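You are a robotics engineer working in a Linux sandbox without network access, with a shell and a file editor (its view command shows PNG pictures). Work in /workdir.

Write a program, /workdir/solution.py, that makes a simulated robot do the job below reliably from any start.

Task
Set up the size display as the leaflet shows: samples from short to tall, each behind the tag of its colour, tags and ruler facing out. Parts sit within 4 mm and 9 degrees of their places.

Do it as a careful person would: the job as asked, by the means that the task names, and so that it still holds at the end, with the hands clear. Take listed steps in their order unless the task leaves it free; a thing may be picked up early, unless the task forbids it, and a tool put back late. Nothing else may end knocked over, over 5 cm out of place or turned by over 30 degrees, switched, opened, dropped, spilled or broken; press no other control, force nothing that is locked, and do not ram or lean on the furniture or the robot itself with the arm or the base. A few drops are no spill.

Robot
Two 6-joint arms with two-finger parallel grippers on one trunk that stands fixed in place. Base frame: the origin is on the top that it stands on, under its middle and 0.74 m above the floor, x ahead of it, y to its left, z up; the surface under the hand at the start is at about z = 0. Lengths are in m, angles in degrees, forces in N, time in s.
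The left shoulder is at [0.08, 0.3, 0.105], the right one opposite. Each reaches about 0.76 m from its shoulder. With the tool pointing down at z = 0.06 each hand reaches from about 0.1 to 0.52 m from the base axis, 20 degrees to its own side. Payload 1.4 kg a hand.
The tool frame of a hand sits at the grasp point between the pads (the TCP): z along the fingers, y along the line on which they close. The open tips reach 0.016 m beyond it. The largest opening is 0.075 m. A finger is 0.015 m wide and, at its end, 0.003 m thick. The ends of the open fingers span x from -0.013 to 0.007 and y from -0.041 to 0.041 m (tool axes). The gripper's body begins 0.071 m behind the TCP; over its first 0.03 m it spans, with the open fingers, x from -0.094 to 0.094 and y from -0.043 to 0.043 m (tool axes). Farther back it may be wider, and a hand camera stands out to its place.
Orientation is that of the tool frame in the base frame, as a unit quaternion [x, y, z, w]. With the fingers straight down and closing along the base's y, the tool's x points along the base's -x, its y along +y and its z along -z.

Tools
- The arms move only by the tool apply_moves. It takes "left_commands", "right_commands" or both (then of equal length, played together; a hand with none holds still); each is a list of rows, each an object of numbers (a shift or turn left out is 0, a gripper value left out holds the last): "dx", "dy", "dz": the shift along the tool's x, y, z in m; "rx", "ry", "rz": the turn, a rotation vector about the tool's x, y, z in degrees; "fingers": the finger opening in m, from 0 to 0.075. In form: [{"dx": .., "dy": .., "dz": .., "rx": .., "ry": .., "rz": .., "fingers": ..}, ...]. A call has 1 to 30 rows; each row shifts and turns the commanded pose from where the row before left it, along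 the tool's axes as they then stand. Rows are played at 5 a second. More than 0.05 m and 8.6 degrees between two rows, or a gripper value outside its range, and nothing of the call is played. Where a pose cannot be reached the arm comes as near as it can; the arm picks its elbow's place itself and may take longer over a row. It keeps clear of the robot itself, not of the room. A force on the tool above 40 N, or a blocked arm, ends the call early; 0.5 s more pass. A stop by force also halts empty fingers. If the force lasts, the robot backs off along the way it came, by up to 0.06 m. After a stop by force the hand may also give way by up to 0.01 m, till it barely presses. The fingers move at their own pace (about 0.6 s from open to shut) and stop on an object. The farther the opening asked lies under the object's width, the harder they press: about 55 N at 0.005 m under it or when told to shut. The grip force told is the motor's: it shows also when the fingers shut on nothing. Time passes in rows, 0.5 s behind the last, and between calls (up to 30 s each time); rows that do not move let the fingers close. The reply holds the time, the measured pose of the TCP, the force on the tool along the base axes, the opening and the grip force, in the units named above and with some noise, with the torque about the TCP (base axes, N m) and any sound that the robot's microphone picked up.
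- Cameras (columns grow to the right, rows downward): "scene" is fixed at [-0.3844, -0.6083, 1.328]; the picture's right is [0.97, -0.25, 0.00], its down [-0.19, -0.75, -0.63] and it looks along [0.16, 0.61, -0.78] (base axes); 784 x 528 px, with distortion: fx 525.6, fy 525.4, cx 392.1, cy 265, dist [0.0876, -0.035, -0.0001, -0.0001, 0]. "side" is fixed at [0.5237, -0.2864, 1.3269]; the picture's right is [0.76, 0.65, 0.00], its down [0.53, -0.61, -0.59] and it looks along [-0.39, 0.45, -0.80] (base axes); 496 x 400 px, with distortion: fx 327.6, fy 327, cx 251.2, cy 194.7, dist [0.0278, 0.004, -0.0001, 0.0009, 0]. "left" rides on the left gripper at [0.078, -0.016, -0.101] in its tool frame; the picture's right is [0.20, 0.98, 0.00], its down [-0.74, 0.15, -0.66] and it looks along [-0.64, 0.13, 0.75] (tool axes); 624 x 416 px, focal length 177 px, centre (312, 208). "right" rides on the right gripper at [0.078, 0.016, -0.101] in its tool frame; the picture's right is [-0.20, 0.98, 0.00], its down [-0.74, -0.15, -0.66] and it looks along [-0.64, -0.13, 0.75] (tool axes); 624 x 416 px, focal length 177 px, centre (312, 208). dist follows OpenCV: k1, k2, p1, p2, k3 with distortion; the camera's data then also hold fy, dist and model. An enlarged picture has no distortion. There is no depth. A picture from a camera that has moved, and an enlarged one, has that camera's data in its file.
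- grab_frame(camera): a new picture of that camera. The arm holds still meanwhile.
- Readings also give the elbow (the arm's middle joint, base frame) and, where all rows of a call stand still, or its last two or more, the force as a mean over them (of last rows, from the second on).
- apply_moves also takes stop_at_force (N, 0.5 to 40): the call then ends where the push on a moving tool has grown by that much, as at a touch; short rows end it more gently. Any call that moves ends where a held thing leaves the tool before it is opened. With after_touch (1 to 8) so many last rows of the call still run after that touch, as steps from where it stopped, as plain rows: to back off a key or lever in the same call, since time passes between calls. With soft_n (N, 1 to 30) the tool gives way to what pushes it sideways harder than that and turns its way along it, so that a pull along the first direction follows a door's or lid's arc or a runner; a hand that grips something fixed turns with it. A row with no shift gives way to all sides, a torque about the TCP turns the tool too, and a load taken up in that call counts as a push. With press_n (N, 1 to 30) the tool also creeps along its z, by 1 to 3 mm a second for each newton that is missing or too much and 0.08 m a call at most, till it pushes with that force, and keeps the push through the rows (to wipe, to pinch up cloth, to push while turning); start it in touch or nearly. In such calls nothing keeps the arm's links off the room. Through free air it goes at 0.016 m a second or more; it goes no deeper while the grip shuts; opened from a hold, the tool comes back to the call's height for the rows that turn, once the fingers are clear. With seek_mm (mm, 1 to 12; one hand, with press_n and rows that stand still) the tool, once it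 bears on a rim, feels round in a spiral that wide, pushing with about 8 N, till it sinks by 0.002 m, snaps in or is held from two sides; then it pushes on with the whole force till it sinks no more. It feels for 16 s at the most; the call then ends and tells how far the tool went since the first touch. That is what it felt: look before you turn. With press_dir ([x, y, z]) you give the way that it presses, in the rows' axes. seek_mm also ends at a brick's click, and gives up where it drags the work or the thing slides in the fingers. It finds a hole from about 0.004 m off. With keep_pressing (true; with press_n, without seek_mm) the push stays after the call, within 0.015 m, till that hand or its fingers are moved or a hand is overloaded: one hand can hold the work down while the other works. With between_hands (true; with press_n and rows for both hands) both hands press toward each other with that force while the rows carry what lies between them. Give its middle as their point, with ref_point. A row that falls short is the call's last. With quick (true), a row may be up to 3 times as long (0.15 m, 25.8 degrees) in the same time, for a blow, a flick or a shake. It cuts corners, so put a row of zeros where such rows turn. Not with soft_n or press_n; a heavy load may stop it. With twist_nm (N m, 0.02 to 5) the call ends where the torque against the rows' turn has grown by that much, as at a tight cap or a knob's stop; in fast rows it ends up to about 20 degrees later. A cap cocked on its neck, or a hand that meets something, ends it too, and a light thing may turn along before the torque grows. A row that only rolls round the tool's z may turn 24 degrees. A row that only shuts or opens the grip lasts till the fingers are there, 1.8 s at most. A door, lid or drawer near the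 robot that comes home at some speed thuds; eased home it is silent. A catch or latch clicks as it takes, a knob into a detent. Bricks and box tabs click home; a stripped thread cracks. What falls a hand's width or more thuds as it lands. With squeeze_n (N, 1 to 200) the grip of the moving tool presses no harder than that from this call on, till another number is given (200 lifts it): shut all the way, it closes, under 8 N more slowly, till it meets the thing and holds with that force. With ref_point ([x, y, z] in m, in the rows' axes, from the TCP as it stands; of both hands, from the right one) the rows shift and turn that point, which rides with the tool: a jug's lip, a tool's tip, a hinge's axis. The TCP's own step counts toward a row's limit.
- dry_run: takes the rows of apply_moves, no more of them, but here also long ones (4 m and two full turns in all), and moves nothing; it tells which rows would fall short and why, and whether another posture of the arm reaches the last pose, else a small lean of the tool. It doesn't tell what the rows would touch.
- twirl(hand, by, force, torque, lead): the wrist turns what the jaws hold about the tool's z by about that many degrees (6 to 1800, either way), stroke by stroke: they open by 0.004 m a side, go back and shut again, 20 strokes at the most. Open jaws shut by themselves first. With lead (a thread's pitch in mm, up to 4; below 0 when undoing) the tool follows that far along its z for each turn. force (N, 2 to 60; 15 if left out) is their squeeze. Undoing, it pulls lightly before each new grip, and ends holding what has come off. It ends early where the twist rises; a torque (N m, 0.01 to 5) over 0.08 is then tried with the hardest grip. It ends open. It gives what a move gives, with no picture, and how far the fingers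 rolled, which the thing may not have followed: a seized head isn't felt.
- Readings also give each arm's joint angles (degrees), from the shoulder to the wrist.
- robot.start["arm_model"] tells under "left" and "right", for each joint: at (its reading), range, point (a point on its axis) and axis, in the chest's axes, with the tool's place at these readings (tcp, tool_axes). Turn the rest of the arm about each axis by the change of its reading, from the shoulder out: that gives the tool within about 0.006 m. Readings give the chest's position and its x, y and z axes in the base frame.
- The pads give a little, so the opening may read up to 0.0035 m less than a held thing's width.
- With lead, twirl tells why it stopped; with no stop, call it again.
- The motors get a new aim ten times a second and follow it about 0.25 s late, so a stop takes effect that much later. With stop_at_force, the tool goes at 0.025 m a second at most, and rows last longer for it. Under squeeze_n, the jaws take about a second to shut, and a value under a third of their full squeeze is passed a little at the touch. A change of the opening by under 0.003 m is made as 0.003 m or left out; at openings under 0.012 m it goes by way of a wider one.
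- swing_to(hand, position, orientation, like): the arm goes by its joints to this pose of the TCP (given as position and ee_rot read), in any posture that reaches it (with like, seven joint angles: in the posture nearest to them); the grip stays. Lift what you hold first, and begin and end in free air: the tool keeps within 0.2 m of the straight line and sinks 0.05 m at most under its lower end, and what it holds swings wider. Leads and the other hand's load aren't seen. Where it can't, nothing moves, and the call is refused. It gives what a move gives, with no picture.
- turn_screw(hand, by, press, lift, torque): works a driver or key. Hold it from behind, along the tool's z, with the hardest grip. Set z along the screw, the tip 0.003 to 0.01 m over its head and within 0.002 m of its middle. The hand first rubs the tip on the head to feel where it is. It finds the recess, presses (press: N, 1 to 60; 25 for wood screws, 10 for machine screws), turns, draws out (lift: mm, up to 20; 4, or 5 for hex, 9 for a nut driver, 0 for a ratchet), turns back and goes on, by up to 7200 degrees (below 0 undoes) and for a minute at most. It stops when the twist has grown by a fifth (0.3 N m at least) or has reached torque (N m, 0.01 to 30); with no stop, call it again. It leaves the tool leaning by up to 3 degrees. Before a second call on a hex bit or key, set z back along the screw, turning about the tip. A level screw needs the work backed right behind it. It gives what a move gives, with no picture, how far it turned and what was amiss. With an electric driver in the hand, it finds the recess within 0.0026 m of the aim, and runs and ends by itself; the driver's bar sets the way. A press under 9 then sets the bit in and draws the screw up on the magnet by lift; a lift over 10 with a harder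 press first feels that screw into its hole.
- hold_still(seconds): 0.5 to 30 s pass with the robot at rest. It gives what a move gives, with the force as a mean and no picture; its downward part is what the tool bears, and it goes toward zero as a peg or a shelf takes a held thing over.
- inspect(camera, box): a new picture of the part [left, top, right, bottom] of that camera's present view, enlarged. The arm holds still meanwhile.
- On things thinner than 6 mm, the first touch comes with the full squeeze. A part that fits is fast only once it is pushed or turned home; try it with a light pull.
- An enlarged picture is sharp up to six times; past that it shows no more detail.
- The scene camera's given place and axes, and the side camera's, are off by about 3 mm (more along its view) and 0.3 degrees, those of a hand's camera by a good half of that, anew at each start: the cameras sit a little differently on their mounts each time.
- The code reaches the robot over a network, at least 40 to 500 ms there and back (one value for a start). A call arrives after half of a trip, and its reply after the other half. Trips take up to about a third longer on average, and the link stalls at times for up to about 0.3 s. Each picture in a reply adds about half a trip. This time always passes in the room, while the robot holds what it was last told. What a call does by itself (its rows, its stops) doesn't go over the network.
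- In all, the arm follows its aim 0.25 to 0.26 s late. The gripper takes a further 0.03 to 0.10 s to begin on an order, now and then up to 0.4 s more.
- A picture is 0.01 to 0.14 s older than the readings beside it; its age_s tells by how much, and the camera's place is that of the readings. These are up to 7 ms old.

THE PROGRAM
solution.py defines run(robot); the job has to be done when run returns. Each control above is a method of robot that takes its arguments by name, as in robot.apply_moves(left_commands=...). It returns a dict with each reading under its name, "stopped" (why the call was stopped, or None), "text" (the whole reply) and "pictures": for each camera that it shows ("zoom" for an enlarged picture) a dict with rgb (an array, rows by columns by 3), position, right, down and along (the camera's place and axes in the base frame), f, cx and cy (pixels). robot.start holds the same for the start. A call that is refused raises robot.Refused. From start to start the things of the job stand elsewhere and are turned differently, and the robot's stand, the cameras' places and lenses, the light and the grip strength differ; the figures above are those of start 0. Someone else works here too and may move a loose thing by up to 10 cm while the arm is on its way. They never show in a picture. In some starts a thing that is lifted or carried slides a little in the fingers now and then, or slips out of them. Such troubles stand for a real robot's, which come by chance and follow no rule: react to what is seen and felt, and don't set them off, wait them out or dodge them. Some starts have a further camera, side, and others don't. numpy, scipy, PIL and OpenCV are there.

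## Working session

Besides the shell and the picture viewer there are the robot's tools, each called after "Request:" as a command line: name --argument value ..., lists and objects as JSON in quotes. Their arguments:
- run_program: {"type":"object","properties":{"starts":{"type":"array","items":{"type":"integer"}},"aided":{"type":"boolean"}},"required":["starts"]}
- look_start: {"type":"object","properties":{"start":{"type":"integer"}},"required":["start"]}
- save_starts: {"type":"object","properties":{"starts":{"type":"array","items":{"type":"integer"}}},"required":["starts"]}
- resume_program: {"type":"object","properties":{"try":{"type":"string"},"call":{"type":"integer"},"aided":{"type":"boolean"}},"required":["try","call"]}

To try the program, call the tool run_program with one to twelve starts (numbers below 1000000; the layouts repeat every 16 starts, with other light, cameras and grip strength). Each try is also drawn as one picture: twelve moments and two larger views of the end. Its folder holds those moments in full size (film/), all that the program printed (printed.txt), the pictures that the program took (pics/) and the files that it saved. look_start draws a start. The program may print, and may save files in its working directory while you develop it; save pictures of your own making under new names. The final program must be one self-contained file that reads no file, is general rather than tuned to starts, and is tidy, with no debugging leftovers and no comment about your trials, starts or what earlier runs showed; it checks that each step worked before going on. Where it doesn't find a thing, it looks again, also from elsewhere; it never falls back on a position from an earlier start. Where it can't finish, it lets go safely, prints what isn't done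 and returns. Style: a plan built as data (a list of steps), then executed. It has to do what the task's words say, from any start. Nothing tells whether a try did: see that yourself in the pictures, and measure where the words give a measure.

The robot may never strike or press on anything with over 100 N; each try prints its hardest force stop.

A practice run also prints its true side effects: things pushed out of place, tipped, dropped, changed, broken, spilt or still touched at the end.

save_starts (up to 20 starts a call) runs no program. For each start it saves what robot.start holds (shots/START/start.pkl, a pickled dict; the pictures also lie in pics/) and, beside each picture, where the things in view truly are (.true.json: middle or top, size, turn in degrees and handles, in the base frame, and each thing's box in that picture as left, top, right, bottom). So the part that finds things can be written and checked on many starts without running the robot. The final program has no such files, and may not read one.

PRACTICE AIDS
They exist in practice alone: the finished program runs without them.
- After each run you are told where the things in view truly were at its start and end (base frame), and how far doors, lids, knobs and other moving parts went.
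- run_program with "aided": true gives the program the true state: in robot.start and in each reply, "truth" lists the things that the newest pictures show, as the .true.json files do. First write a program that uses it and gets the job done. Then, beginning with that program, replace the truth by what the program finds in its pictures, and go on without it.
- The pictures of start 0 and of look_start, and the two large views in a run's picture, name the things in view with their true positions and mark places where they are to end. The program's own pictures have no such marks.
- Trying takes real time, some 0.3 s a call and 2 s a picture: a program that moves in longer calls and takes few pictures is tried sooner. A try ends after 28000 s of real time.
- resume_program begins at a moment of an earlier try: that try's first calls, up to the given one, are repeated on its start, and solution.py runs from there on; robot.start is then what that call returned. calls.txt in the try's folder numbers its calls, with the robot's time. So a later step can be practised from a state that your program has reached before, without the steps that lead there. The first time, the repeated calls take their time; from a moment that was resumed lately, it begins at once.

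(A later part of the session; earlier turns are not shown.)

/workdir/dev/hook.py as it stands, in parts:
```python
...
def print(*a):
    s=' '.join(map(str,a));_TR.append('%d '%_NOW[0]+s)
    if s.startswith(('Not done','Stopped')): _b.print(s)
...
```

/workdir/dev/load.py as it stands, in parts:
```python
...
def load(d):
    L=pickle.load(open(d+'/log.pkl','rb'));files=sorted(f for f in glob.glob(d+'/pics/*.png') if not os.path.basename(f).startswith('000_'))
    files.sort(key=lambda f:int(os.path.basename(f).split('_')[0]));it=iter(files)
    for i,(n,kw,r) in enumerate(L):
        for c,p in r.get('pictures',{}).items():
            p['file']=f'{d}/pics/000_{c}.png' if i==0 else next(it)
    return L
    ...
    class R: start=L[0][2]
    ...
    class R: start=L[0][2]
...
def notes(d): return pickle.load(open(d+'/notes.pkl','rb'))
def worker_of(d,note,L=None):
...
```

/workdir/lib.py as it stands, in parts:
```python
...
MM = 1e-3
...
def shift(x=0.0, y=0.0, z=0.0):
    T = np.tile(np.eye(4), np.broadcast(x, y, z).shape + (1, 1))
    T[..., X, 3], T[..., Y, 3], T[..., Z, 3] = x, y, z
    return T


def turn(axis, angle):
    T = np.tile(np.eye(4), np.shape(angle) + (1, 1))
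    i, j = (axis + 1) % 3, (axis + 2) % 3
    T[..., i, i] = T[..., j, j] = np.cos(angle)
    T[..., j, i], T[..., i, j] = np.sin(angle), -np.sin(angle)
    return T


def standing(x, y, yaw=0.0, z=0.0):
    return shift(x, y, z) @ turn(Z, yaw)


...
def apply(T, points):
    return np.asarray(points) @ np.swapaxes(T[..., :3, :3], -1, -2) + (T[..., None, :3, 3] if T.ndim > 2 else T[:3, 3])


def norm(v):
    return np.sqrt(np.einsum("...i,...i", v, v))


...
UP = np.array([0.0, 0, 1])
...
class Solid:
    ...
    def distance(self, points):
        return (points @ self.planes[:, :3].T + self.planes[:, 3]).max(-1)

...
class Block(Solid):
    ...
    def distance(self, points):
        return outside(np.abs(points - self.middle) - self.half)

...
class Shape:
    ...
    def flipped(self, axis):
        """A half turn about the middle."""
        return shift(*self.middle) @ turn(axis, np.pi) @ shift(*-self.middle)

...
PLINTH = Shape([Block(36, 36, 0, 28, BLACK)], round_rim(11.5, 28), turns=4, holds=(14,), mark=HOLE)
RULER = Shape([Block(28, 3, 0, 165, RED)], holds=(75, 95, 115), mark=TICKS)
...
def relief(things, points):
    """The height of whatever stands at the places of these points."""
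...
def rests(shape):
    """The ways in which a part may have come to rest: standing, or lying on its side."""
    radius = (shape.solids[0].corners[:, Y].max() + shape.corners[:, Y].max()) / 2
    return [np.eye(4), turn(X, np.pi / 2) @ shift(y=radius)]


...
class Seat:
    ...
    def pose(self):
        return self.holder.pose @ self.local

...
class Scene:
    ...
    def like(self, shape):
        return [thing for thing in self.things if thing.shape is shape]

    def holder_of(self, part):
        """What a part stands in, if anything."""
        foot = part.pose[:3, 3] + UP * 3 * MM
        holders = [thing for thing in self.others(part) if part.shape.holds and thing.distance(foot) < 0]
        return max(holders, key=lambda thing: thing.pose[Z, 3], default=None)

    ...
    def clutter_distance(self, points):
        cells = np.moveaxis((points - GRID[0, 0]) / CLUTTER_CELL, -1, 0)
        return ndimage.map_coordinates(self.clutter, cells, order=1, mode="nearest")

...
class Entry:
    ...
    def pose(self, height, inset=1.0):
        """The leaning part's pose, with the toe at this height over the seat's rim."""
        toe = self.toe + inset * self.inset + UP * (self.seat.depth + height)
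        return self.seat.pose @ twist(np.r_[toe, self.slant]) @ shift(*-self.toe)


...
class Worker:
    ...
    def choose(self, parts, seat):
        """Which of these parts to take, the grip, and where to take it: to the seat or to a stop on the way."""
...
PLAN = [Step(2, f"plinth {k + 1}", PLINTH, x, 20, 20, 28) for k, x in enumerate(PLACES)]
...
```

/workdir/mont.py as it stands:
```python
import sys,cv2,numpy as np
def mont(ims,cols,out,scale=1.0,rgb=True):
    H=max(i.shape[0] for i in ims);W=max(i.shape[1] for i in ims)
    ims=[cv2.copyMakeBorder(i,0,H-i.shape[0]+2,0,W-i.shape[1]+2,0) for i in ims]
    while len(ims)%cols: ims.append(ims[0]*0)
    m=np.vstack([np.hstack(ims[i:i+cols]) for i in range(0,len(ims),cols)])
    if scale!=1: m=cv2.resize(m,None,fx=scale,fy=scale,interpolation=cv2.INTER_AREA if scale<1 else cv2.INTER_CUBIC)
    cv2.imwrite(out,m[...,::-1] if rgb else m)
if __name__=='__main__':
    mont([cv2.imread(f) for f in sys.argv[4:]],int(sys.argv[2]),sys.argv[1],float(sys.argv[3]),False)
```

```bash
cd /workdir/dev; export OMP_NUM_THREADS=1; cat > t_drop_plan.py <<'E'
from load import *
import time,collections
rng=np.random.default_rng(int(sys.argv[1]));res=collections.defaultdict(list)
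runs=sorted(glob.glob('/workdir/runs/023_*'));T0=time.time()
while time.time()-T0<float(sys.argv[2]):
    d=rng.choice(runs);w=worker_of(d,notes(d)[0],pickle.load(open(d+'/log.pkl','rb')));S=w.scene;k=rng.integers(16)
    if len(sys.argv)>3 and not any(n in PLAN[k].what for n in sys.argv[3:]): continue
    for st in PLAN[:k+1]:
        part=[p for p in S.like(st.shape) if S.holder_of(p) is not S.board][0];origin=part.pose
        if st is not PLAN[k]: part.pose=st.seat(S.board).pose
    seat=st.seat(S.board);sh=part.shape;S.things.remove(part)
    for _ in range(200):
        t=rng.uniform(0,1);p=origin[:2,3]*t+seat.pose[:2,3]*(1-t)+rng.normal(size=2)*.04
        kind='lying';R=rests(sh)[1]
        if sh is PLINTH and rng.random()<.5: kind='upside';R=sh.flipped(X)
        if sh.turns==1 and rng.random()<.5: kind='faceup';R=R@turn(Z,np.pi)
        P=standing(*p,rng.uniform(-np.pi,np.pi))@shift(*-apply(R,sh.middle)[:2])@R;sk=apply(P,sh.skin);h=relief(S.things,sk)
        if np.ptp(h)<1e-3 and h.max()<.035 and S.clutter_distance(sk).min()>0 and norm(p-[.06,.3])>.12 and norm(p-[.06,-.3])>.12 and min(o.distance(sk+UP*(h.max()+.002)).min() for o in S.things)>0: break
    else: continue
    part.pose=shift(z=h.max())@P;S.things.append(part);t=time.time();n=0;ok=False
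    for n in range(1,5):
        m=w.choose([part],seat)
        if not m: break
        if m[2] is seat: ok=True;break
        part.pose=m[2].pose
    key=('tag' if 'tag' in st.what else 'plinth' if sh is PLINTH else 'ruler' if sh is RULER else 'sample',kind);res[key].append(ok)
    print(d[-3:],st.what,kind,(p/MM).round(),round(h.max(),3),'OK' if ok else 'FAIL',n,'%.0fs'%(time.time()-t),'near %.0f'%(min(o.distance(sk+UP*h.max()).min() for o in S.things if o is not part and o.distance(sk+UP*h.max()).min()>.001)/MM),flush=True)
print({k:(sum(v),len(v)) for k,v in res.items()})
E
python3 t_drop_plan.py 1 200 > /tmp/o1 & python3 t_drop_plan.py 2 200 >/tmp/o2; wait; cat /tmp/o1 /tmp/o2
```

```text
117 monocular lying [ 140. -161.] 0.0 OK 1 0s near 4
122 pill capsule lying [505. 155.] 0.0 FAIL 1 1s near 3
122 pill capsule's tag lying [387. 431.] 0.028 FAIL 1 0s near 8
115 monocular lying [84. 34.] 0.0 FAIL 1 0s near 48
115 monocular's tag faceup [244. 325.] 0.0 FAIL 1 1s near 20
115 ruler faceup [227. 332.] 0.0 OK 2 1s near 34
112 plinth 4 upside [421. 246.] 0.0 FAIL 1 1s near 39
119 key light lying [419. -51.] 0.02 OK 1 0s near 15
117 plinth 4 upside [113.  99.] 0.0 FAIL 1 1s near 45
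119 pill capsule lying [146. 167.] 0.0 OK 1 0s near 93
119 pill capsule lying [316. 242.] 0.0 FAIL 1 1s near 6
119 penlight's tag lying [330. 211.] 0.0 FAIL 1 1s near 4
113 key light's tag faceup [166. 127.] 0.0 FAIL 1 0s near 8
119 key light lying [412. 133.] 0.028 FAIL 1 1s near 3
113 plinth 2 upside [335. 193.] 0.028 FAIL 1 1s near 6
117 penlight lying [ 330. -223.] 0.02 FAIL 1 0s near 64
115 match case lying [230.  87.] 0.0 FAIL 1 1s near 9
117 pill capsule lying [ 459. -173.] 0.0 FAIL 1 1s near 2
121 pill capsule lying [314.  52.] 0.02 FAIL 1 1s near 8
119 match case's tag faceup [394. 206.] 0.028 FAIL 1 0s near 5
115 key light lying [313.  79.] 0.0 FAIL 1 1s near 14
121 plinth 3 lying [272. 321.] 0.0 FAIL 1 0s near 3
122 key light's tag lying [392. 472.] 0.028 FAIL 1 0s near 20
115 monocular's tag faceup [266. 341.] 0.0 FAIL 1 1s near 6
119 key light lying [411. -59.] 0.02 OK 1 0s near 10
113 pill capsule lying [439. 125.] 0.0 FAIL 1 0s near 19
112 key light lying [235. -11.] 0.0 FAIL 1 1s near 3
119 penlight's tag lying [220. 232.] 0.0 FAIL 1 1s near 6
121 monocular's tag faceup [261. 330.] 0.0 FAIL 1 1s near 1
113 plinth 2 lying [358. 343.] 0.0 FAIL 1 0s near 3
112 monocular's tag lying [289.  70.] 0.028 OK 2 2s near 3
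119 key light lying [ 498. -135.] 0.0 FAIL 1 0s near 31
121 match case's tag lying [263. 274.] 0.0 FAIL 1 0s near 5
113 plinth 1 lying [299. 400.] 0.0 FAIL 1 0s near 26
113 pill capsule lying [417.  55.] 0.0 OK 1 0s near 22
122 plinth 5 upside [125. 492.] 0.0 FAIL 1 1s near 93
122 monocular's tag faceup [213. 385.] 0.0 FAIL 1 1s near 7
121 penlight lying [386. 268.] 0.028 OK 1 0s near 13
119 monocular's tag lying [322. 216.] 0.0 FAIL 1 1s near 3
119 plinth 4 upside [165. 381.] 0.0 FAIL 1 1s near 30
112 plinth 5 upside [131. 203.] 0.0 FAIL 1 1s near 29
119 plinth 5 upside [463. 471.] 0.0 FAIL 1 1s near 58
119 plinth 4 lying [320. 372.] 0.0 FAIL 1 0s near 3
119 pill capsule lying [ 83. 174.] 0.0 FAIL 1 1s near 146
115 plinth 1 upside [253. 211.] 0.0 FAIL 1 1s near 4
119 pill capsule's tag lying [326. 263.] 0.0 FAIL 1 1s near 2
115 monocular's tag faceup [227. 260.] 0.0 OK 2 2s near 23
117 match case's tag lying [ 247. -114.] 0.0 FAIL 1 1s near 22
122 monocular lying [481. 140.] 0.0 FAIL 1 0s near 16
121 plinth 5 upside [161. 617.] 0.0 FAIL 1 1s near 105
122 match case's tag lying [347. 222.] 0.028 FAIL 1 0s near 8
112 pill capsule's tag lying [284. 192.] 0.028 FAIL 1 0s near 1
117 ruler faceup [191. 248.] 0.0 OK 1 0s near 9
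119 pill capsule's tag faceup [316. 400.] 0.0 FAIL 1 1s near 4
119 plinth 1 upside [541. 439.] 0.0 FAIL 1 1s near 21
121 match case's tag lying [390. 238.] 0.028 OK 2 2s near 5
117 plinth 1 upside [283. 234.] 0.0 FAIL 1 1s near 13
121 key light lying [516.  -8.] 0.0 FAIL 1 1s near 64
117 plinth 1 lying [336. 353.] 0.0 FAIL 1 0s near 48
122 match case lying [148. 186.] 0.0 OK 1 0s near 61
121 plinth 3 lying [262. 347.] 0.0 FAIL 1 0s near 3
117 monocular lying [ 129. -150.] 0.0 OK 1 0s near 12
122 match case lying [131. 113.] 0.0 OK 1 0s near 91
122 key light's tag faceup [419. 469.] 0.028 FAIL 1 0s near 2
119 plinth 2 lying [194. 224.] 0.0 FAIL 1 0s near 36
119 plinth 4 lying [193. 413.] 0.0 FAIL 1 0s near 1
112 penlight lying [314. -83.] 0.02 OK 1 0s near 82
119 monocular lying [195.  18.] 0.0 OK 1 0s near 70
117 plinth 2 lying [352. 304.] 0.0 OK 1 0s near 26
119 plinth 1 upside [386. 321.] 0.028 FAIL 1 3s near 86
115 penlight lying [350. 204.] 0.028 OK 1 0s near 5
122 penlight lying [473. 160.] 0.0 FAIL 1 1s near 2
112 monocular lying [ 67. 136.] 0.0 OK 1 0s near 83
117 plinth 3 lying [413. 203.] 0.0 FAIL 1 0s near 28
121 plinth 1 lying [490. 500.] 0.0 FAIL 1 0s near 5
117 match case lying [ 60. -20.] 0.0 FAIL 1 1s near 65
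121 match case lying [515. 152.] 0.0 FAIL 1 0s near 2
117 pill capsule lying [426.  23.] 0.0 FAIL 1 1s near 15
113 penlight lying [394. -87.] 0.0 OK 1 0s near 15
112 key light's tag faceup [273. 231.] 0.028 FAIL 1 1s near 12
121 plinth 5 lying [247. 606.] 0.0 FAIL 1 0s near 33
119 pill capsule lying [230. 187.] 0.0 FAIL 1 1s near 4
122 penlight lying [384. 167.] 0.0 FAIL 1 1s near 3
117 key light's tag faceup [290. 133.] 0.028 FAIL 1 0s near 2
112 pill capsule's tag lying [278. 208.] 0.028 OK 2 1s near 2
117 monocular lying [118. -32.] 0.0 OK 1 0s near 36
112 plinth 1 upside [400. 166.] 0.0 FAIL 1 1s near 14
115 plinth 5 lying [203. 542.] 0.0 FAIL 1 0s near 121
122 monocular lying [571.  86.] 0.0 FAIL 1 1s near 67
121 ruler faceup [378. 564.] 0.0 OK 2 1s near 9
113 plinth 3 lying [449. 285.] 0.0 FAIL 1 0s near 24
122 monocular's tag lying [198. 328.] 0.0 FAIL 1 1s near 17
121 pill capsule's tag faceup [395. 378.] 0.028 FAIL 1 0s near 7
119 monocular's tag faceup [339. 195.] 0.0 FAIL 1 1s near 1
119 key light's tag lying [316. 309.] 0.0 FAIL 1 0s near 5
113 penlight's tag faceup [304. -51.] 0.0 OK 1 0s near 23
112 monocular's tag faceup [280.  80.] 0.028 FAIL 1 1s near 8
121 penlight lying [345. 242.] 0.0 FAIL 1 1s near 6
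122 plinth 5 lying [176. 505.] 0.0 FAIL 1 0s near 47
119 ruler faceup [201. 383.] 0.0 FAIL 1 1s near 2
119 pill capsule's tag lying [319. 253.] 0.0 FAIL 1 0s near 2
119 key light's tag faceup [334. 202.] 0.0 FAIL 1 0s near 3
117 penlight lying [ 372. -134.] 0.0 FAIL 1 0s near 9
115 monocular's tag faceup [243. 359.] 0.0 FAIL 1 1s near 26
117 match case's tag faceup [253. -41.] 0.0 FAIL 1 1s near 2
115 penlight lying [251. 121.] 0.0 OK 1 0s near 8
119 penlight's tag faceup [344. 154.] 0.0 FAIL 1 1s near 5
119 match case's tag lying [335. 248.] 0.0 FAIL 1 1s near 21
113 plinth 4 lying [323. 268.] 0.028 OK 1 0s near 39
119 match case's tag faceup [345. 134.] 0.0 FAIL 1 0s near 6
113 pill capsule's tag faceup [310. 219.] 0.028 FAIL 1 1s near 1
121 match case lying [547. 113.] 0.0 FAIL 1 1s near 2
115 match case's tag lying [219. 116.] 0.0 FAIL 1 1s near 5
122 match case lying [104. 119.] 0.0 FAIL 1 1s near 99
122 plinth 1 lying [301. 260.] 0.0 FAIL 1 0s near 1
113 key light lying [160. 170.] 0.0 OK 1 0s near 18
117 pill capsule lying [ 399. -129.] 0.0 FAIL 1 1s near 5
122 penlight's tag faceup [347. 245.] 0.028 FAIL 1 1s near 15
113 plinth 2 lying [435. 237.] 0.0 FAIL 1 0s near 29
112 pill capsule lying [378. 182.] 0.0 FAIL 1 1s near 4
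112 plinth 3 upside [189. 454.] 0.0 FAIL 1 1s near 60
121 plinth 5 upside [201. 590.] 0.0 FAIL 1 1s near 57
115 monocular's tag lying [218. 308.] 0.0 FAIL 1 1s near 24
112 key light lying [140. -43.] 0.0 OK 1 0s near 5
122 match case's tag faceup [372. 348.] 0.028 FAIL 1 0s near 1
115 monocular lying [ 75. -73.] 0.0 OK 1 0s near 41
115 ruler faceup [ 96. 437.] 0.0 OK 2 1s near 43
122 match case lying [ 97. 183.] 0.0 FAIL 1 1s near 119
117 pill capsule's tag faceup [246.  18.] 0.0 FAIL 1 0s near 4
113 ruler faceup [363. 343.] 0.0 FAIL 1 0s near 6
113 penlight's tag faceup [362. -42.] 0.0 OK 1 0s near 11
119 key light's tag faceup [381. 252.] 0.028 FAIL 1 0s near 13
113 plinth 4 lying [321. 292.] 0.028 FAIL 1 0s near 14
112 plinth 1 upside [290. 274.] 0.028 FAIL 1 2s near 45
115 penlight's tag faceup [255. 282.] 0.0 FAIL 1 1s near 9
117 penlight's tag faceup [136. -66.] 0.0 OK 2 2s near 23
122 plinth 4 lying [409. 586.] 0.0 OK 1 0s near 57
113 key light's tag lying [183.  20.] 0.0 FAIL 1 0s near 2
113 plinth 2 upside [401. 339.] 0.0 FAIL 1 1s near 9
115 match case's tag lying [382. 380.] 0.028 FAIL 1 1s near 9
122 penlight's tag lying [304. 264.] 0.0 FAIL 1 1s near 3
119 monocular's tag lying [340. 124.] 0.0 FAIL 1 1s near 9
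115 plinth 3 lying [244. 308.] 0.0 FAIL 1 0s near 23
121 pill capsule lying [346. -45.] 0.0 OK 1 0s near 42
117 ruler faceup [284. 223.] 0.0 FAIL 1 1s near 4
121 match case's tag lying [384. 260.] 0.028 FAIL 1 1s near 16
122 key light's tag lying [209. 357.] 0.0 OK 2 1s near 8
113 pill capsule's tag faceup [304. 187.] 0.028 FAIL 1 1s near 1
119 key light lying [411. -32.] 0.02 OK 1 0s near 4
117 monocular's tag lying [251.  32.] 0.0 FAIL 1 1s near 3
117 match case lying [-15.  35.] 0.0 FAIL 1 1s near 160
115 pill capsule's tag lying [203. 308.] 0.0 OK 2 1s near 6
113 ruler faceup [220. 377.] 0.0 OK 1 0s near 60
119 match case lying [239. -26.] 0.0 OK 1 0s near 39
112 plinth 3 lying [142. 389.] 0.0 FAIL 1 0s near 53
113 key light lying [315. 286.] 0.028 OK 1 0s near 11
119 key light lying [373.  40.] 0.0 FAIL 1 1s near 10
122 monocular's tag lying [311. 341.] 0.0 FAIL 1 1s near 8
121 penlight lying [352.  69.] 0.02 FAIL 1 0s near 85
122 pill capsule's tag lying [398. 460.] 0.028 OK 2 1s near 2
113 plinth 4 upside [321. 378.] 0.0 FAIL 1 1s near 35
113 plinth 3 upside [478. 330.] 0.0 FAIL 1 1s near 2
121 penlight lying [489. 158.] 0.0 FAIL 1 0s near 11
113 key light lying [219. 163.] 0.024 OK 1 0s near 20
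117 plinth 1 lying [300. 274.] 0.0 FAIL 1 0s near 5
113 pill capsule's tag faceup [301. 176.] 0.028 FAIL 1 0s near 10
112 plinth 5 upside [278. 216.] 0.028 FAIL 1 1s near 3
119 plinth 1 lying [458. 485.] 0.0 FAIL 1 0s near 32
117 plinth 5 lying [152. 184.] 0.0 FAIL 1 0s near 13
113 penlight's tag lying [153.  73.] 0.0 OK 3 9s near 26
122 match case's tag faceup [198. 313.] 0.0 FAIL 1 1s near 18
115 pill capsule lying [245. 181.] 0.0 OK 1 0s near 4
122 plinth 2 lying [423. 319.] 0.028 FAIL 1 0s near 65
119 monocular's tag lying [226. 242.] 0.0 OK 2 3s near 2
119 penlight's tag faceup [317.  95.] 0.0 FAIL 1 1s near 10
121 match case's tag faceup [226. 268.] 0.0 FAIL 1 1s near 41
112 plinth 2 upside [323. 190.] 0.028 FAIL 1 1s near 23
113 ruler faceup [375. 342.] 0.0 FAIL 1 0s near 4
113 pill capsule's tag faceup [167. 184.] 0.0 FAIL 1 1s near 7
113 match case's tag faceup [279. -39.] 0.0 FAIL 1 1s near 6
113 monocular lying [139. -50.] 0.0 OK 1 0s near 47
119 plinth 1 upside [398. 357.] 0.028 FAIL 1 3s near 105
113 monocular's tag faceup [135.  97.] 0.0 OK 1 0s near 49
117 plinth 1 upside [321.  69.] 0.028 FAIL 1 1s near 72
121 match case's tag faceup [388. 225.] 0.028 FAIL 1 0s near 7
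112 key light lying [ 209. -155.] 0.0 FAIL 1 1s near 11
115 key light lying [ 357. -117.] 0.0 OK 1 0s near 28
117 plinth 5 lying [192. 358.] 0.0 FAIL 1 0s near 145
122 monocular's tag faceup [321. 395.] 0.0 FAIL 1 1s near 4
117 key light lying [124. -39.] 0.0 OK 1 0s near 32
115 match case's tag lying [210. 125.] 0.0 FAIL 1 1s near 1
117 penlight lying [ 317. -211.] 0.02 OK 1 0s near 65
119 plinth 2 upside [179. 260.] 0.0 FAIL 1 1s near 42
122 penlight lying [372.  53.] 0.02 FAIL 1 0s near 93
117 pill capsule's tag lying [301.  55.] 0.028 FAIL 1 0s near 7
119 key light's tag faceup [308. 285.] 0.0 FAIL 1 0s near 18
119 key light's tag lying [193. 296.] 0.0 OK 2 1s near 22
117 plinth 5 lying [321. -52.] 0.028 OK 1 0s near 6
115 plinth 3 lying [235. 248.] 0.0 FAIL 1 0s near 23
122 match case's tag lying [302. 241.] 0.0 FAIL 1 1s near 3
113 penlight lying [357. -96.] 0.0 FAIL 1 1s near 2
113 ruler lying [282. 354.] 0.0 FAIL 1 1s near 19
121 plinth 4 upside [389. 582.] 0.0 FAIL 1 1s near 63
117 pill capsule's tag lying [157. 112.] 0.0 FAIL 1 1s near 3
113 monocular's tag faceup [300.  57.] 0.028 FAIL 1 1s near 7
112 match case lying [141. -21.] 0.0 FAIL 1 1s near 45
113 pill capsule lying [456. 137.] 0.0 OK 2 3s near 1
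122 plinth 3 lying [342. 475.] 0.0 FAIL 1 0s near 2
121 pill capsule lying [296. -30.] 0.0 OK 1 0s near 26
119 plinth 4 upside [208. 318.] 0.0 FAIL 1 1s near 6
122 ruler lying [306. 442.] 0.0 FAIL 1 0s near 9
119 monocular's tag faceup [317. 243.] 0.0 FAIL 1 1s near 4
112 pill capsule's tag lying [278. 201.] 0.028 OK 2 2s near 3
115 ruler faceup [228. 183.] 0.0 FAIL 1 1s near 7
113 key light's tag lying [303. 196.] 0.028 FAIL 1 0s near 3
122 plinth 5 upside [ 99. 521.] 0.0 FAIL 1 1s near 130
112 ruler lying [324. 420.] 0.0 OK 2 1s near 5
115 pill capsule lying [236. 178.] 0.0 FAIL 1 0s near 12
122 monocular's tag faceup [301. 255.] 0.0 FAIL 1 1s near 2
117 key light's tag lying [154. -94.] 0.0 FAIL 1 0s near 9
115 ruler lying [246. 256.] 0.0 OK 1 0s near 5
115 match case lying [237. 220.] 0.0 OK 1 0s near 5
119 match case lying [ 267. -128.] 0.0 FAIL 1 1s near 28
119 penlight's tag faceup [313. 252.] 0.0 FAIL 1 1s near 2
115 monocular's tag faceup [252. 206.] 0.0 FAIL 1 1s near 2
119 plinth 3 upside [409. 490.] 0.0 FAIL 1 1s near 41
117 pill capsule lying [ 470. -247.] 0.0 FAIL 1 1s near 45
121 penlight's tag lying [259. 265.] 0.0 OK 2 3s near 9
117 plinth 2 upside [324. 171.] 0.028 FAIL 1 3s near 5
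{('sample', 'lying'): (32, 72), ('tag', 'lying'): (11, 40), ('tag', 'faceup'): (5, 44), ('ruler', 'faceup'): (5, 10), ('plinth', 'upside'): (0, 29), ('plinth', 'lying'): (4, 30), ('ruler', 'lying'): (2, 4)}
121 plinth 5 upside [390. 227.] 0.028 FAIL 1 1s near 5
122 penlight's tag lying [205. 310.] 0.0 FAIL 1 1s near 10
121 pill capsule's tag faceup [396. 336.] 0.028 FAIL 1 0s near 1
119 key light lying [435. -46.] 0.02 OK 1 0s near 19
117 ruler faceup [246. 246.] 0.0 OK 1 0s near 18
117 key light lying [ 259. -102.] 0.0 FAIL 1 1s near 2
122 match case lying [154. 123.] 0.0 OK 1 0s near 49
121 plinth 4 lying [375. 670.] 0.0 FAIL 1 0s near 109
117 plinth 2 upside [416. 147.] 0.0 FAIL 1 1s near 20
115 monocular's tag faceup [210. 308.] 0.0 FAIL 1 1s near 15
117 plinth 4 upside [364. -55.] 0.028 FAIL 1 2s near 43
122 ruler lying [299. 528.] 0.0 FAIL 2 2s near 2
122 monocular's tag faceup [309. 386.] 0.0 FAIL 1 1s near 4
112 pill capsule's tag faceup [280. 244.] 0.028 FAIL 1 1s near 1
119 monocular's tag faceup [309. 350.] 0.0 OK 2 2s near 11
112 plinth 3 lying [196. 386.] 0.0 FAIL 1 0s near 32
119 plinth 3 upside [421. 206.] 0.028 FAIL 1 2s near 13
121 plinth 4 upside [411. 600.] 0.0 FAIL 1 1s near 84
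112 monocular lying [133.  94.] 0.0 OK 1 0s near 3
112 penlight lying [275. 105.] 0.028 FAIL 1 1s near 16
117 monocular's tag lying [148.  44.] 0.0 FAIL 1 1s near 13
122 pill capsule's tag lying [324. 402.] 0.0 FAIL 1 0s near 4
121 plinth 1 lying [445. 435.] 0.028 FAIL 1 0s near 80
122 penlight's tag lying [366. 271.] 0.028 FAIL 1 1s near 1
117 penlight's tag faceup [258. -65.] 0.0 FAIL 1 1s near 2
119 pill capsule lying [126. 177.] 0.0 OK 1 0s near 111
119 match case lying [265.   6.] 0.0 OK 1 0s near 18
115 monocular lying [141. -91.] 0.0 FAIL 1 1s near 12
112 plinth 1 lying [390. 268.] 0.0 OK 2 2s near 11
122 penlight lying [329. 154.] 0.0 FAIL 1 0s near 4
115 key light lying [307.  85.] 0.0 FAIL 1 1s near 9
121 match case's tag lying [315. 264.] 0.023 OK 2 1s near 29
113 match case lying [110.  28.] 0.0 OK 1 0s near 52
115 plinth 2 upside [351. 296.] 0.028 FAIL 1 2s near 65
122 plinth 1 lying [401. 402.] 0.028 OK 2 2s near 87
113 match case's tag faceup [168. -18.] 0.0 OK 2 1s near 15
117 match case lying [107. -23.] 0.0 OK 1 0s near 34
121 penlight lying [335.  90.] 0.02 OK 1 0s near 37
119 match case's tag faceup [327. 235.] 0.0 FAIL 1 1s near 7
113 penlight lying [356. -52.] 0.0 OK 2 2s near 16
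117 key light lying [250. -16.] 0.0 FAIL 1 1s near 9
117 plinth 5 lying [250. 365.] 0.0 FAIL 1 0s near 148
117 key light lying [306.   4.] 0.028 OK 1 0s near 15
113 ruler faceup [251. 248.] 0.0 FAIL 1 1s near 4
112 monocular's tag lying [285.  57.] 0.028 FAIL 1 1s near 4
121 plinth 2 upside [446. 349.] 0.028 FAIL 1 1s near 20
113 plinth 2 upside [444. 359.] 0.0 FAIL 1 1s near 20
112 monocular's tag lying [280. 225.] 0.028 FAIL 1 1s near 5
113 match case lying [138. 104.] 0.0 OK 1 0s near 32
122 plinth 5 upside [355. 239.] 0.028 FAIL 1 1s near 16
122 monocular's tag faceup [314. 370.] 0.0 FAIL 1 1s near 7
113 plinth 2 lying [438. 399.] 0.0 FAIL 1 0s near 2
122 plinth 1 lying [422. 370.] 0.028 FAIL 1 0s near 67
115 plinth 5 lying [227. 443.] 0.0 FAIL 1 0s near 57
121 match case lying [473. 133.] 0.0 FAIL 1 0s near 6
122 penlight's tag faceup [307. 308.] 0.0 FAIL 1 1s near 2
112 monocular lying [75. 39.] 0.0 OK 1 0s near 74
119 ruler faceup [250. 467.] 0.0 OK 1 0s near 13
115 plinth 3 upside [217. 368.] 0.0 FAIL 1 1s near 24
117 plinth 2 upside [395. 212.] 0.0 FAIL 1 1s near 9
121 plinth 4 upside [431. 567.] 0.0 FAIL 1 1s near 63
119 match case's tag lying [284.  69.] 0.0 FAIL 1 0s near 32
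119 pill capsule lying [133. 201.] 0.0 FAIL 1 1s near 89
115 monocular lying [251. 265.] 0.0 OK 1 0s near 17
112 penlight lying [347. -64.] 0.02 OK 1 0s near 38
122 monocular lying [531.  99.] 0.0 FAIL 1 1s near 29
119 key light lying [401. 111.] 0.028 FAIL 1 1s near 15
112 monocular lying [275. 171.] 0.028 OK 1 0s near 12
113 monocular's tag lying [150. 188.] 0.0 FAIL 1 1s near 22
115 ruler lying [202. 318.] 0.0 FAIL 1 1s near 13
122 plinth 2 upside [130. 423.] 0.0 FAIL 1 1s near 72
115 penlight lying [292.  50.] 0.0 FAIL 1 1s near 1
122 match case lying [478. 299.] 0.0 FAIL 1 0s near 7
121 penlight lying [506. 248.] 0.0 FAIL 1 1s near 10
112 match case's tag lying [288. 121.] 0.028 OK 2 2s near 1
117 key light's tag faceup [247.  34.] 0.0 FAIL 1 0s near 2
119 monocular lying [343. 102.] 0.0 OK 1 0s near 11
122 key light lying [ 342. -107.] 0.0 FAIL 1 0s near 96
112 match case's tag lying [134.  27.] 0.0 FAIL 1 1s near 27
117 pill capsule's tag lying [153. 131.] 0.0 OK 3 4s near 4
122 match case's tag faceup [318. 174.] 0.0 FAIL 1 1s near 15
112 match case's tag lying [158. 135.] 0.0 FAIL 1 1s near 8
113 key light's tag faceup [141.  88.] 0.0 OK 2 1s near 40
115 pill capsule lying [216. 216.] 0.0 FAIL 1 1s near 3
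115 plinth 4 lying [106. 450.] 0.0 FAIL 1 0s near 27
117 monocular lying [307. -14.] 0.028 FAIL 1 1s near 15
117 penlight's tag lying [316. -51.] 0.028 FAIL 1 1s near 2
119 match case's tag faceup [340. 162.] 0.0 FAIL 1 1s near 7
121 ruler faceup [289. 585.] 0.0 OK 1 0s near 3
121 penlight's tag lying [267. 213.] 0.0 OK 2 2s near 21
121 penlight lying [347.  79.] 0.02 OK 1 0s near 45
121 plinth 2 lying [419. 538.] 0.0 FAIL 1 0s near 33
113 monocular's tag faceup [170. 144.] 0.0 FAIL 1 1s near 5
113 penlight lying [374. -15.] 0.0 OK 2 2s near 2
115 plinth 2 lying [446. 439.] 0.0 FAIL 1 0s near 3
115 ruler lying [226. 321.] 0.0 OK 1 0s near 25
122 plinth 3 lying [264. 535.] 0.0 FAIL 1 0s near 27
115 monocular's tag faceup [223. 384.] 0.0 FAIL 1 1s near 30
117 monocular lying [114. -94.] 0.0 OK 1 0s near 22
117 penlight's tag faceup [314.   6.] 0.028 FAIL 1 1s near 2
117 key light's tag lying [249. -28.] 0.0 FAIL 1 0s near 5
121 plinth 4 lying [413. 455.] 0.028 FAIL 1 0s near 11
117 key light lying [ 160. -204.] 0.0 OK 1 0s near 28
112 penlight's tag faceup [293.  31.] 0.028 FAIL 1 1s near 9
122 key light lying [452. 193.] 0.0 FAIL 1 1s near 3
119 pill capsule's tag lying [313. 347.] 0.0 FAIL 1 0s near 4
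112 key light's tag faceup [284. 279.] 0.028 FAIL 1 1s near 5
117 plinth 1 upside [320.  56.] 0.028 FAIL 1 1s near 72
112 plinth 1 lying [303. 263.] 0.028 OK 2 2s near 58
117 pill capsule lying [ 470. -248.] 0.0 OK 1 0s near 37
121 plinth 4 lying [437. 558.] 0.0 FAIL 1 0s near 53
112 monocular lying [122.   9.] 0.0 OK 2 3s near 25
119 penlight's tag lying [307. 291.] 0.0 FAIL 1 1s near 2
113 ruler faceup [237. 372.] 0.0 OK 1 0s near 11
115 pill capsule's tag faceup [237. 235.] 0.0 FAIL 1 1s near 16
122 plinth 4 lying [405. 247.] 0.028 FAIL 1 0s near 33
112 plinth 5 lying [ 70. 508.] 0.0 OK 2 2s near 190
121 match case's tag faceup [311. 200.] 0.0 FAIL 1 0s near 17
119 penlight lying [444.  36.] 0.0 FAIL 1 0s near 7
122 plinth 1 lying [179. 325.] 0.0 OK 2 2s near 41
119 plinth 4 upside [403. 154.] 0.028 FAIL 1 3s near 18
115 ruler faceup [253. 288.] 0.0 FAIL 1 0s near 9
121 monocular's tag faceup [393. 260.] 0.028 FAIL 1 1s near 2
119 plinth 4 upside [148. 408.] 0.0 FAIL 1 1s near 43
119 match case lying [217.  72.] 0.0 OK 1 0s near 60
122 penlight's tag faceup [356. 254.] 0.028 OK 1 0s near 2
112 pill capsule lying [403. 210.] 0.0 FAIL 1 1s near 9
112 penlight's tag lying [287.  75.] 0.028 FAIL 1 1s near 1
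112 monocular's tag lying [158. 202.] 0.0 FAIL 1 1s near 38
121 monocular's tag lying [391. 278.] 0.028 FAIL 1 1s near 5
119 monocular's tag lying [341. 170.] 0.0 FAIL 1 1s near 4
122 key light's tag faceup [305. 428.] 0.0 FAIL 1 0s near 4
113 pill capsule lying [481. -13.] 0.0 FAIL 1 1s near 81
115 pill capsule lying [241. 212.] 0.0 FAIL 1 1s near 7
121 monocular lying [520. 272.] 0.0 FAIL 1 1s near 17
112 pill capsule lying [429.  96.] 0.0 FAIL 1 0s near 30
115 ruler lying [218. 267.] 0.0 OK 1 0s near 17
119 plinth 1 lying [526. 428.] 0.0 FAIL 1 0s near 10
119 penlight lying [416.  36.] 0.0 OK 1 0s near 10
113 plinth 2 upside [532. 445.] 0.0 FAIL 1 1s near 22
115 pill capsule lying [225. 200.] 0.0 OK 1 0s near 25
122 plinth 3 lying [316. 548.] 0.0 FAIL 1 0s near 48
112 pill capsule's tag faceup [275. 284.] 0.028 FAIL 1 0s near 1
113 key light's tag lying [295.  76.] 0.028 OK 2 1s near 11
112 key light lying [ 195. -154.] 0.0 OK 1 0s near 36
119 plinth 1 lying [470. 436.] 0.0 OK 1 0s near 29
122 monocular's tag faceup [312. 437.] 0.0 FAIL 1 1s near 11
112 pill capsule's tag lying [274. 236.] 0.028 FAIL 1 0s near 2
113 plinth 4 upside [318. 363.] 0.0 FAIL 1 1s near 25
115 plinth 3 upside [221. 330.] 0.0 FAIL 1 1s near 27
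119 pill capsule lying [226. 206.] 0.0 FAIL 1 1s near 3
113 match case's tag lying [303.  63.] 0.028 OK 2 2s near 3
112 match case's tag lying [288. 130.] 0.028 OK 2 3s near 5
115 key light lying [216.  83.] 0.0 FAIL 1 1s near 3
121 match case's tag faceup [264. 209.] 0.0 FAIL 1 1s near 26
117 match case's tag faceup [311. -61.] 0.028 FAIL 1 1s near 8
113 monocular's tag faceup [305.  37.] 0.028 FAIL 1 1s near 3
112 ruler lying [234. 359.] 0.0 FAIL 1 1s near 7
119 key light's tag lying [374. 338.] 0.028 FAIL 1 0s near 10
119 key light's tag lying [399. 163.] 0.028 FAIL 1 0s near 9
119 plinth 1 upside [449. 432.] 0.0 FAIL 1 1s near 19
117 match case lying [118. -41.] 0.0 FAIL 1 1s near 26
112 plinth 1 upside [301. 246.] 0.028 FAIL 1 1s near 56
115 plinth 5 lying [278. 400.] 0.0 FAIL 1 0s near 1
119 ruler lying [319. 389.] 0.0 FAIL 1 1s near 3
117 penlight lying [ 290. -199.] 0.02 OK 1 0s near 48
119 ruler lying [316. 399.] 0.0 FAIL 1 1s near 7
121 key light lying [550. 236.] 0.0 FAIL 1 1s near 18
117 plinth 5 lying [133. 180.] 0.0 FAIL 1 0s near 35
119 match case's tag faceup [302.  91.] 0.0 FAIL 1 1s near 13
113 plinth 4 upside [304. 380.] 0.0 FAIL 1 1s near 39
115 key light lying [348.  62.] 0.0 OK 1 0s near 4
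112 plinth 5 lying [129. 581.] 0.0 FAIL 1 0s near 135
113 penlight lying [400. -58.] 0.0 OK 1 0s near 15
112 plinth 3 lying [285. 223.] 0.028 FAIL 1 0s near 8
115 plinth 4 upside [191. 438.] 0.0 FAIL 1 1s near 35
112 ruler lying [245. 405.] 0.0 OK 2 1s near 17
115 plinth 1 lying [343. 413.] 0.028 OK 1 0s near 81
112 ruler lying [219. 385.] 0.0 OK 2 1s near 15
113 plinth 5 upside [293. 473.] 0.0 FAIL 1 1s near 110
115 penlight's tag lying [241. 196.] 0.0 FAIL 1 1s near 6
113 key light lying [315. 272.] 0.028 FAIL 1 1s near 7
113 monocular's tag faceup [301. 177.] 0.028 FAIL 1 1s near 1
119 plinth 5 upside [508. 199.] 0.0 FAIL 1 1s near 2
122 plinth 3 lying [279. 596.] 0.0 FAIL 1 0s near 65
121 pill capsule lying [346.  82.] 0.02 OK 1 0s near 2
113 plinth 5 upside [312. 358.] 0.0 FAIL 1 1s near 14
122 plinth 1 upside [394. 478.] 0.028 FAIL 1 1s near 91
112 plinth 3 lying [190. 364.] 0.0 FAIL 1 0s near 9
117 penlight lying [ 298. -213.] 0.02 OK 1 0s near 70
117 plinth 2 lying [357. 241.] 0.0 FAIL 1 0s near 13
122 key light's tag faceup [307. 368.] 0.0 FAIL 1 0s near 4
121 pill capsule's tag lying [255. 414.] 0.0 FAIL 1 0s near 3
122 ruler faceup [353. 521.] 0.0 OK 1 0s near 5
121 plinth 1 lying [522. 488.] 0.0 FAIL 1 0s near 18
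121 match case's tag faceup [261. 313.] 0.0 OK 1 0s near 4
122 pill capsule lying [376. 387.] 0.028 OK 2 3s near 9
112 match case lying [150. -56.] 0.0 FAIL 1 1s near 44
117 key light lying [247.  89.] 0.0 FAIL 1 1s near 6
119 pill capsule lying [203. 220.] 0.0 OK 1 0s near 37
117 plinth 5 upside [169. 361.] 0.0 FAIL 1 1s near 146
115 pill capsule lying [253. 193.] 0.0 FAIL 1 1s near 3
121 key light's tag lying [401. 397.] 0.028 FAIL 1 0s near 3
122 plinth 1 upside [396. 384.] 0.028 FAIL 1 1s near 89
113 ruler faceup [371. 367.] 0.0 FAIL 1 0s near 35
117 pill capsule lying [ 415. -132.] 0.0 FAIL 1 1s near 1
122 penlight lying [301. 202.] 0.0 OK 1 0s near 4
115 pill capsule lying [234. 228.] 0.0 FAIL 1 1s near 13
122 penlight's tag lying [309. 306.] 0.0 FAIL 1 1s near 5
121 plinth 4 upside [413. 671.] 0.0 FAIL 1 1s near 114
113 pill capsule's tag lying [303. 230.] 0.028 FAIL 1 1s near 10
{('plinth', 'upside'): (0, 30), ('tag', 'lying'): (7, 33), ('tag', 'faceup'): (5, 33), ('sample', 'lying'): (34, 67), ('ruler', 'faceup'): (5, 8), ('plinth', 'lying'): (7, 31), ('ruler', 'lying'): (4, 9)}
```

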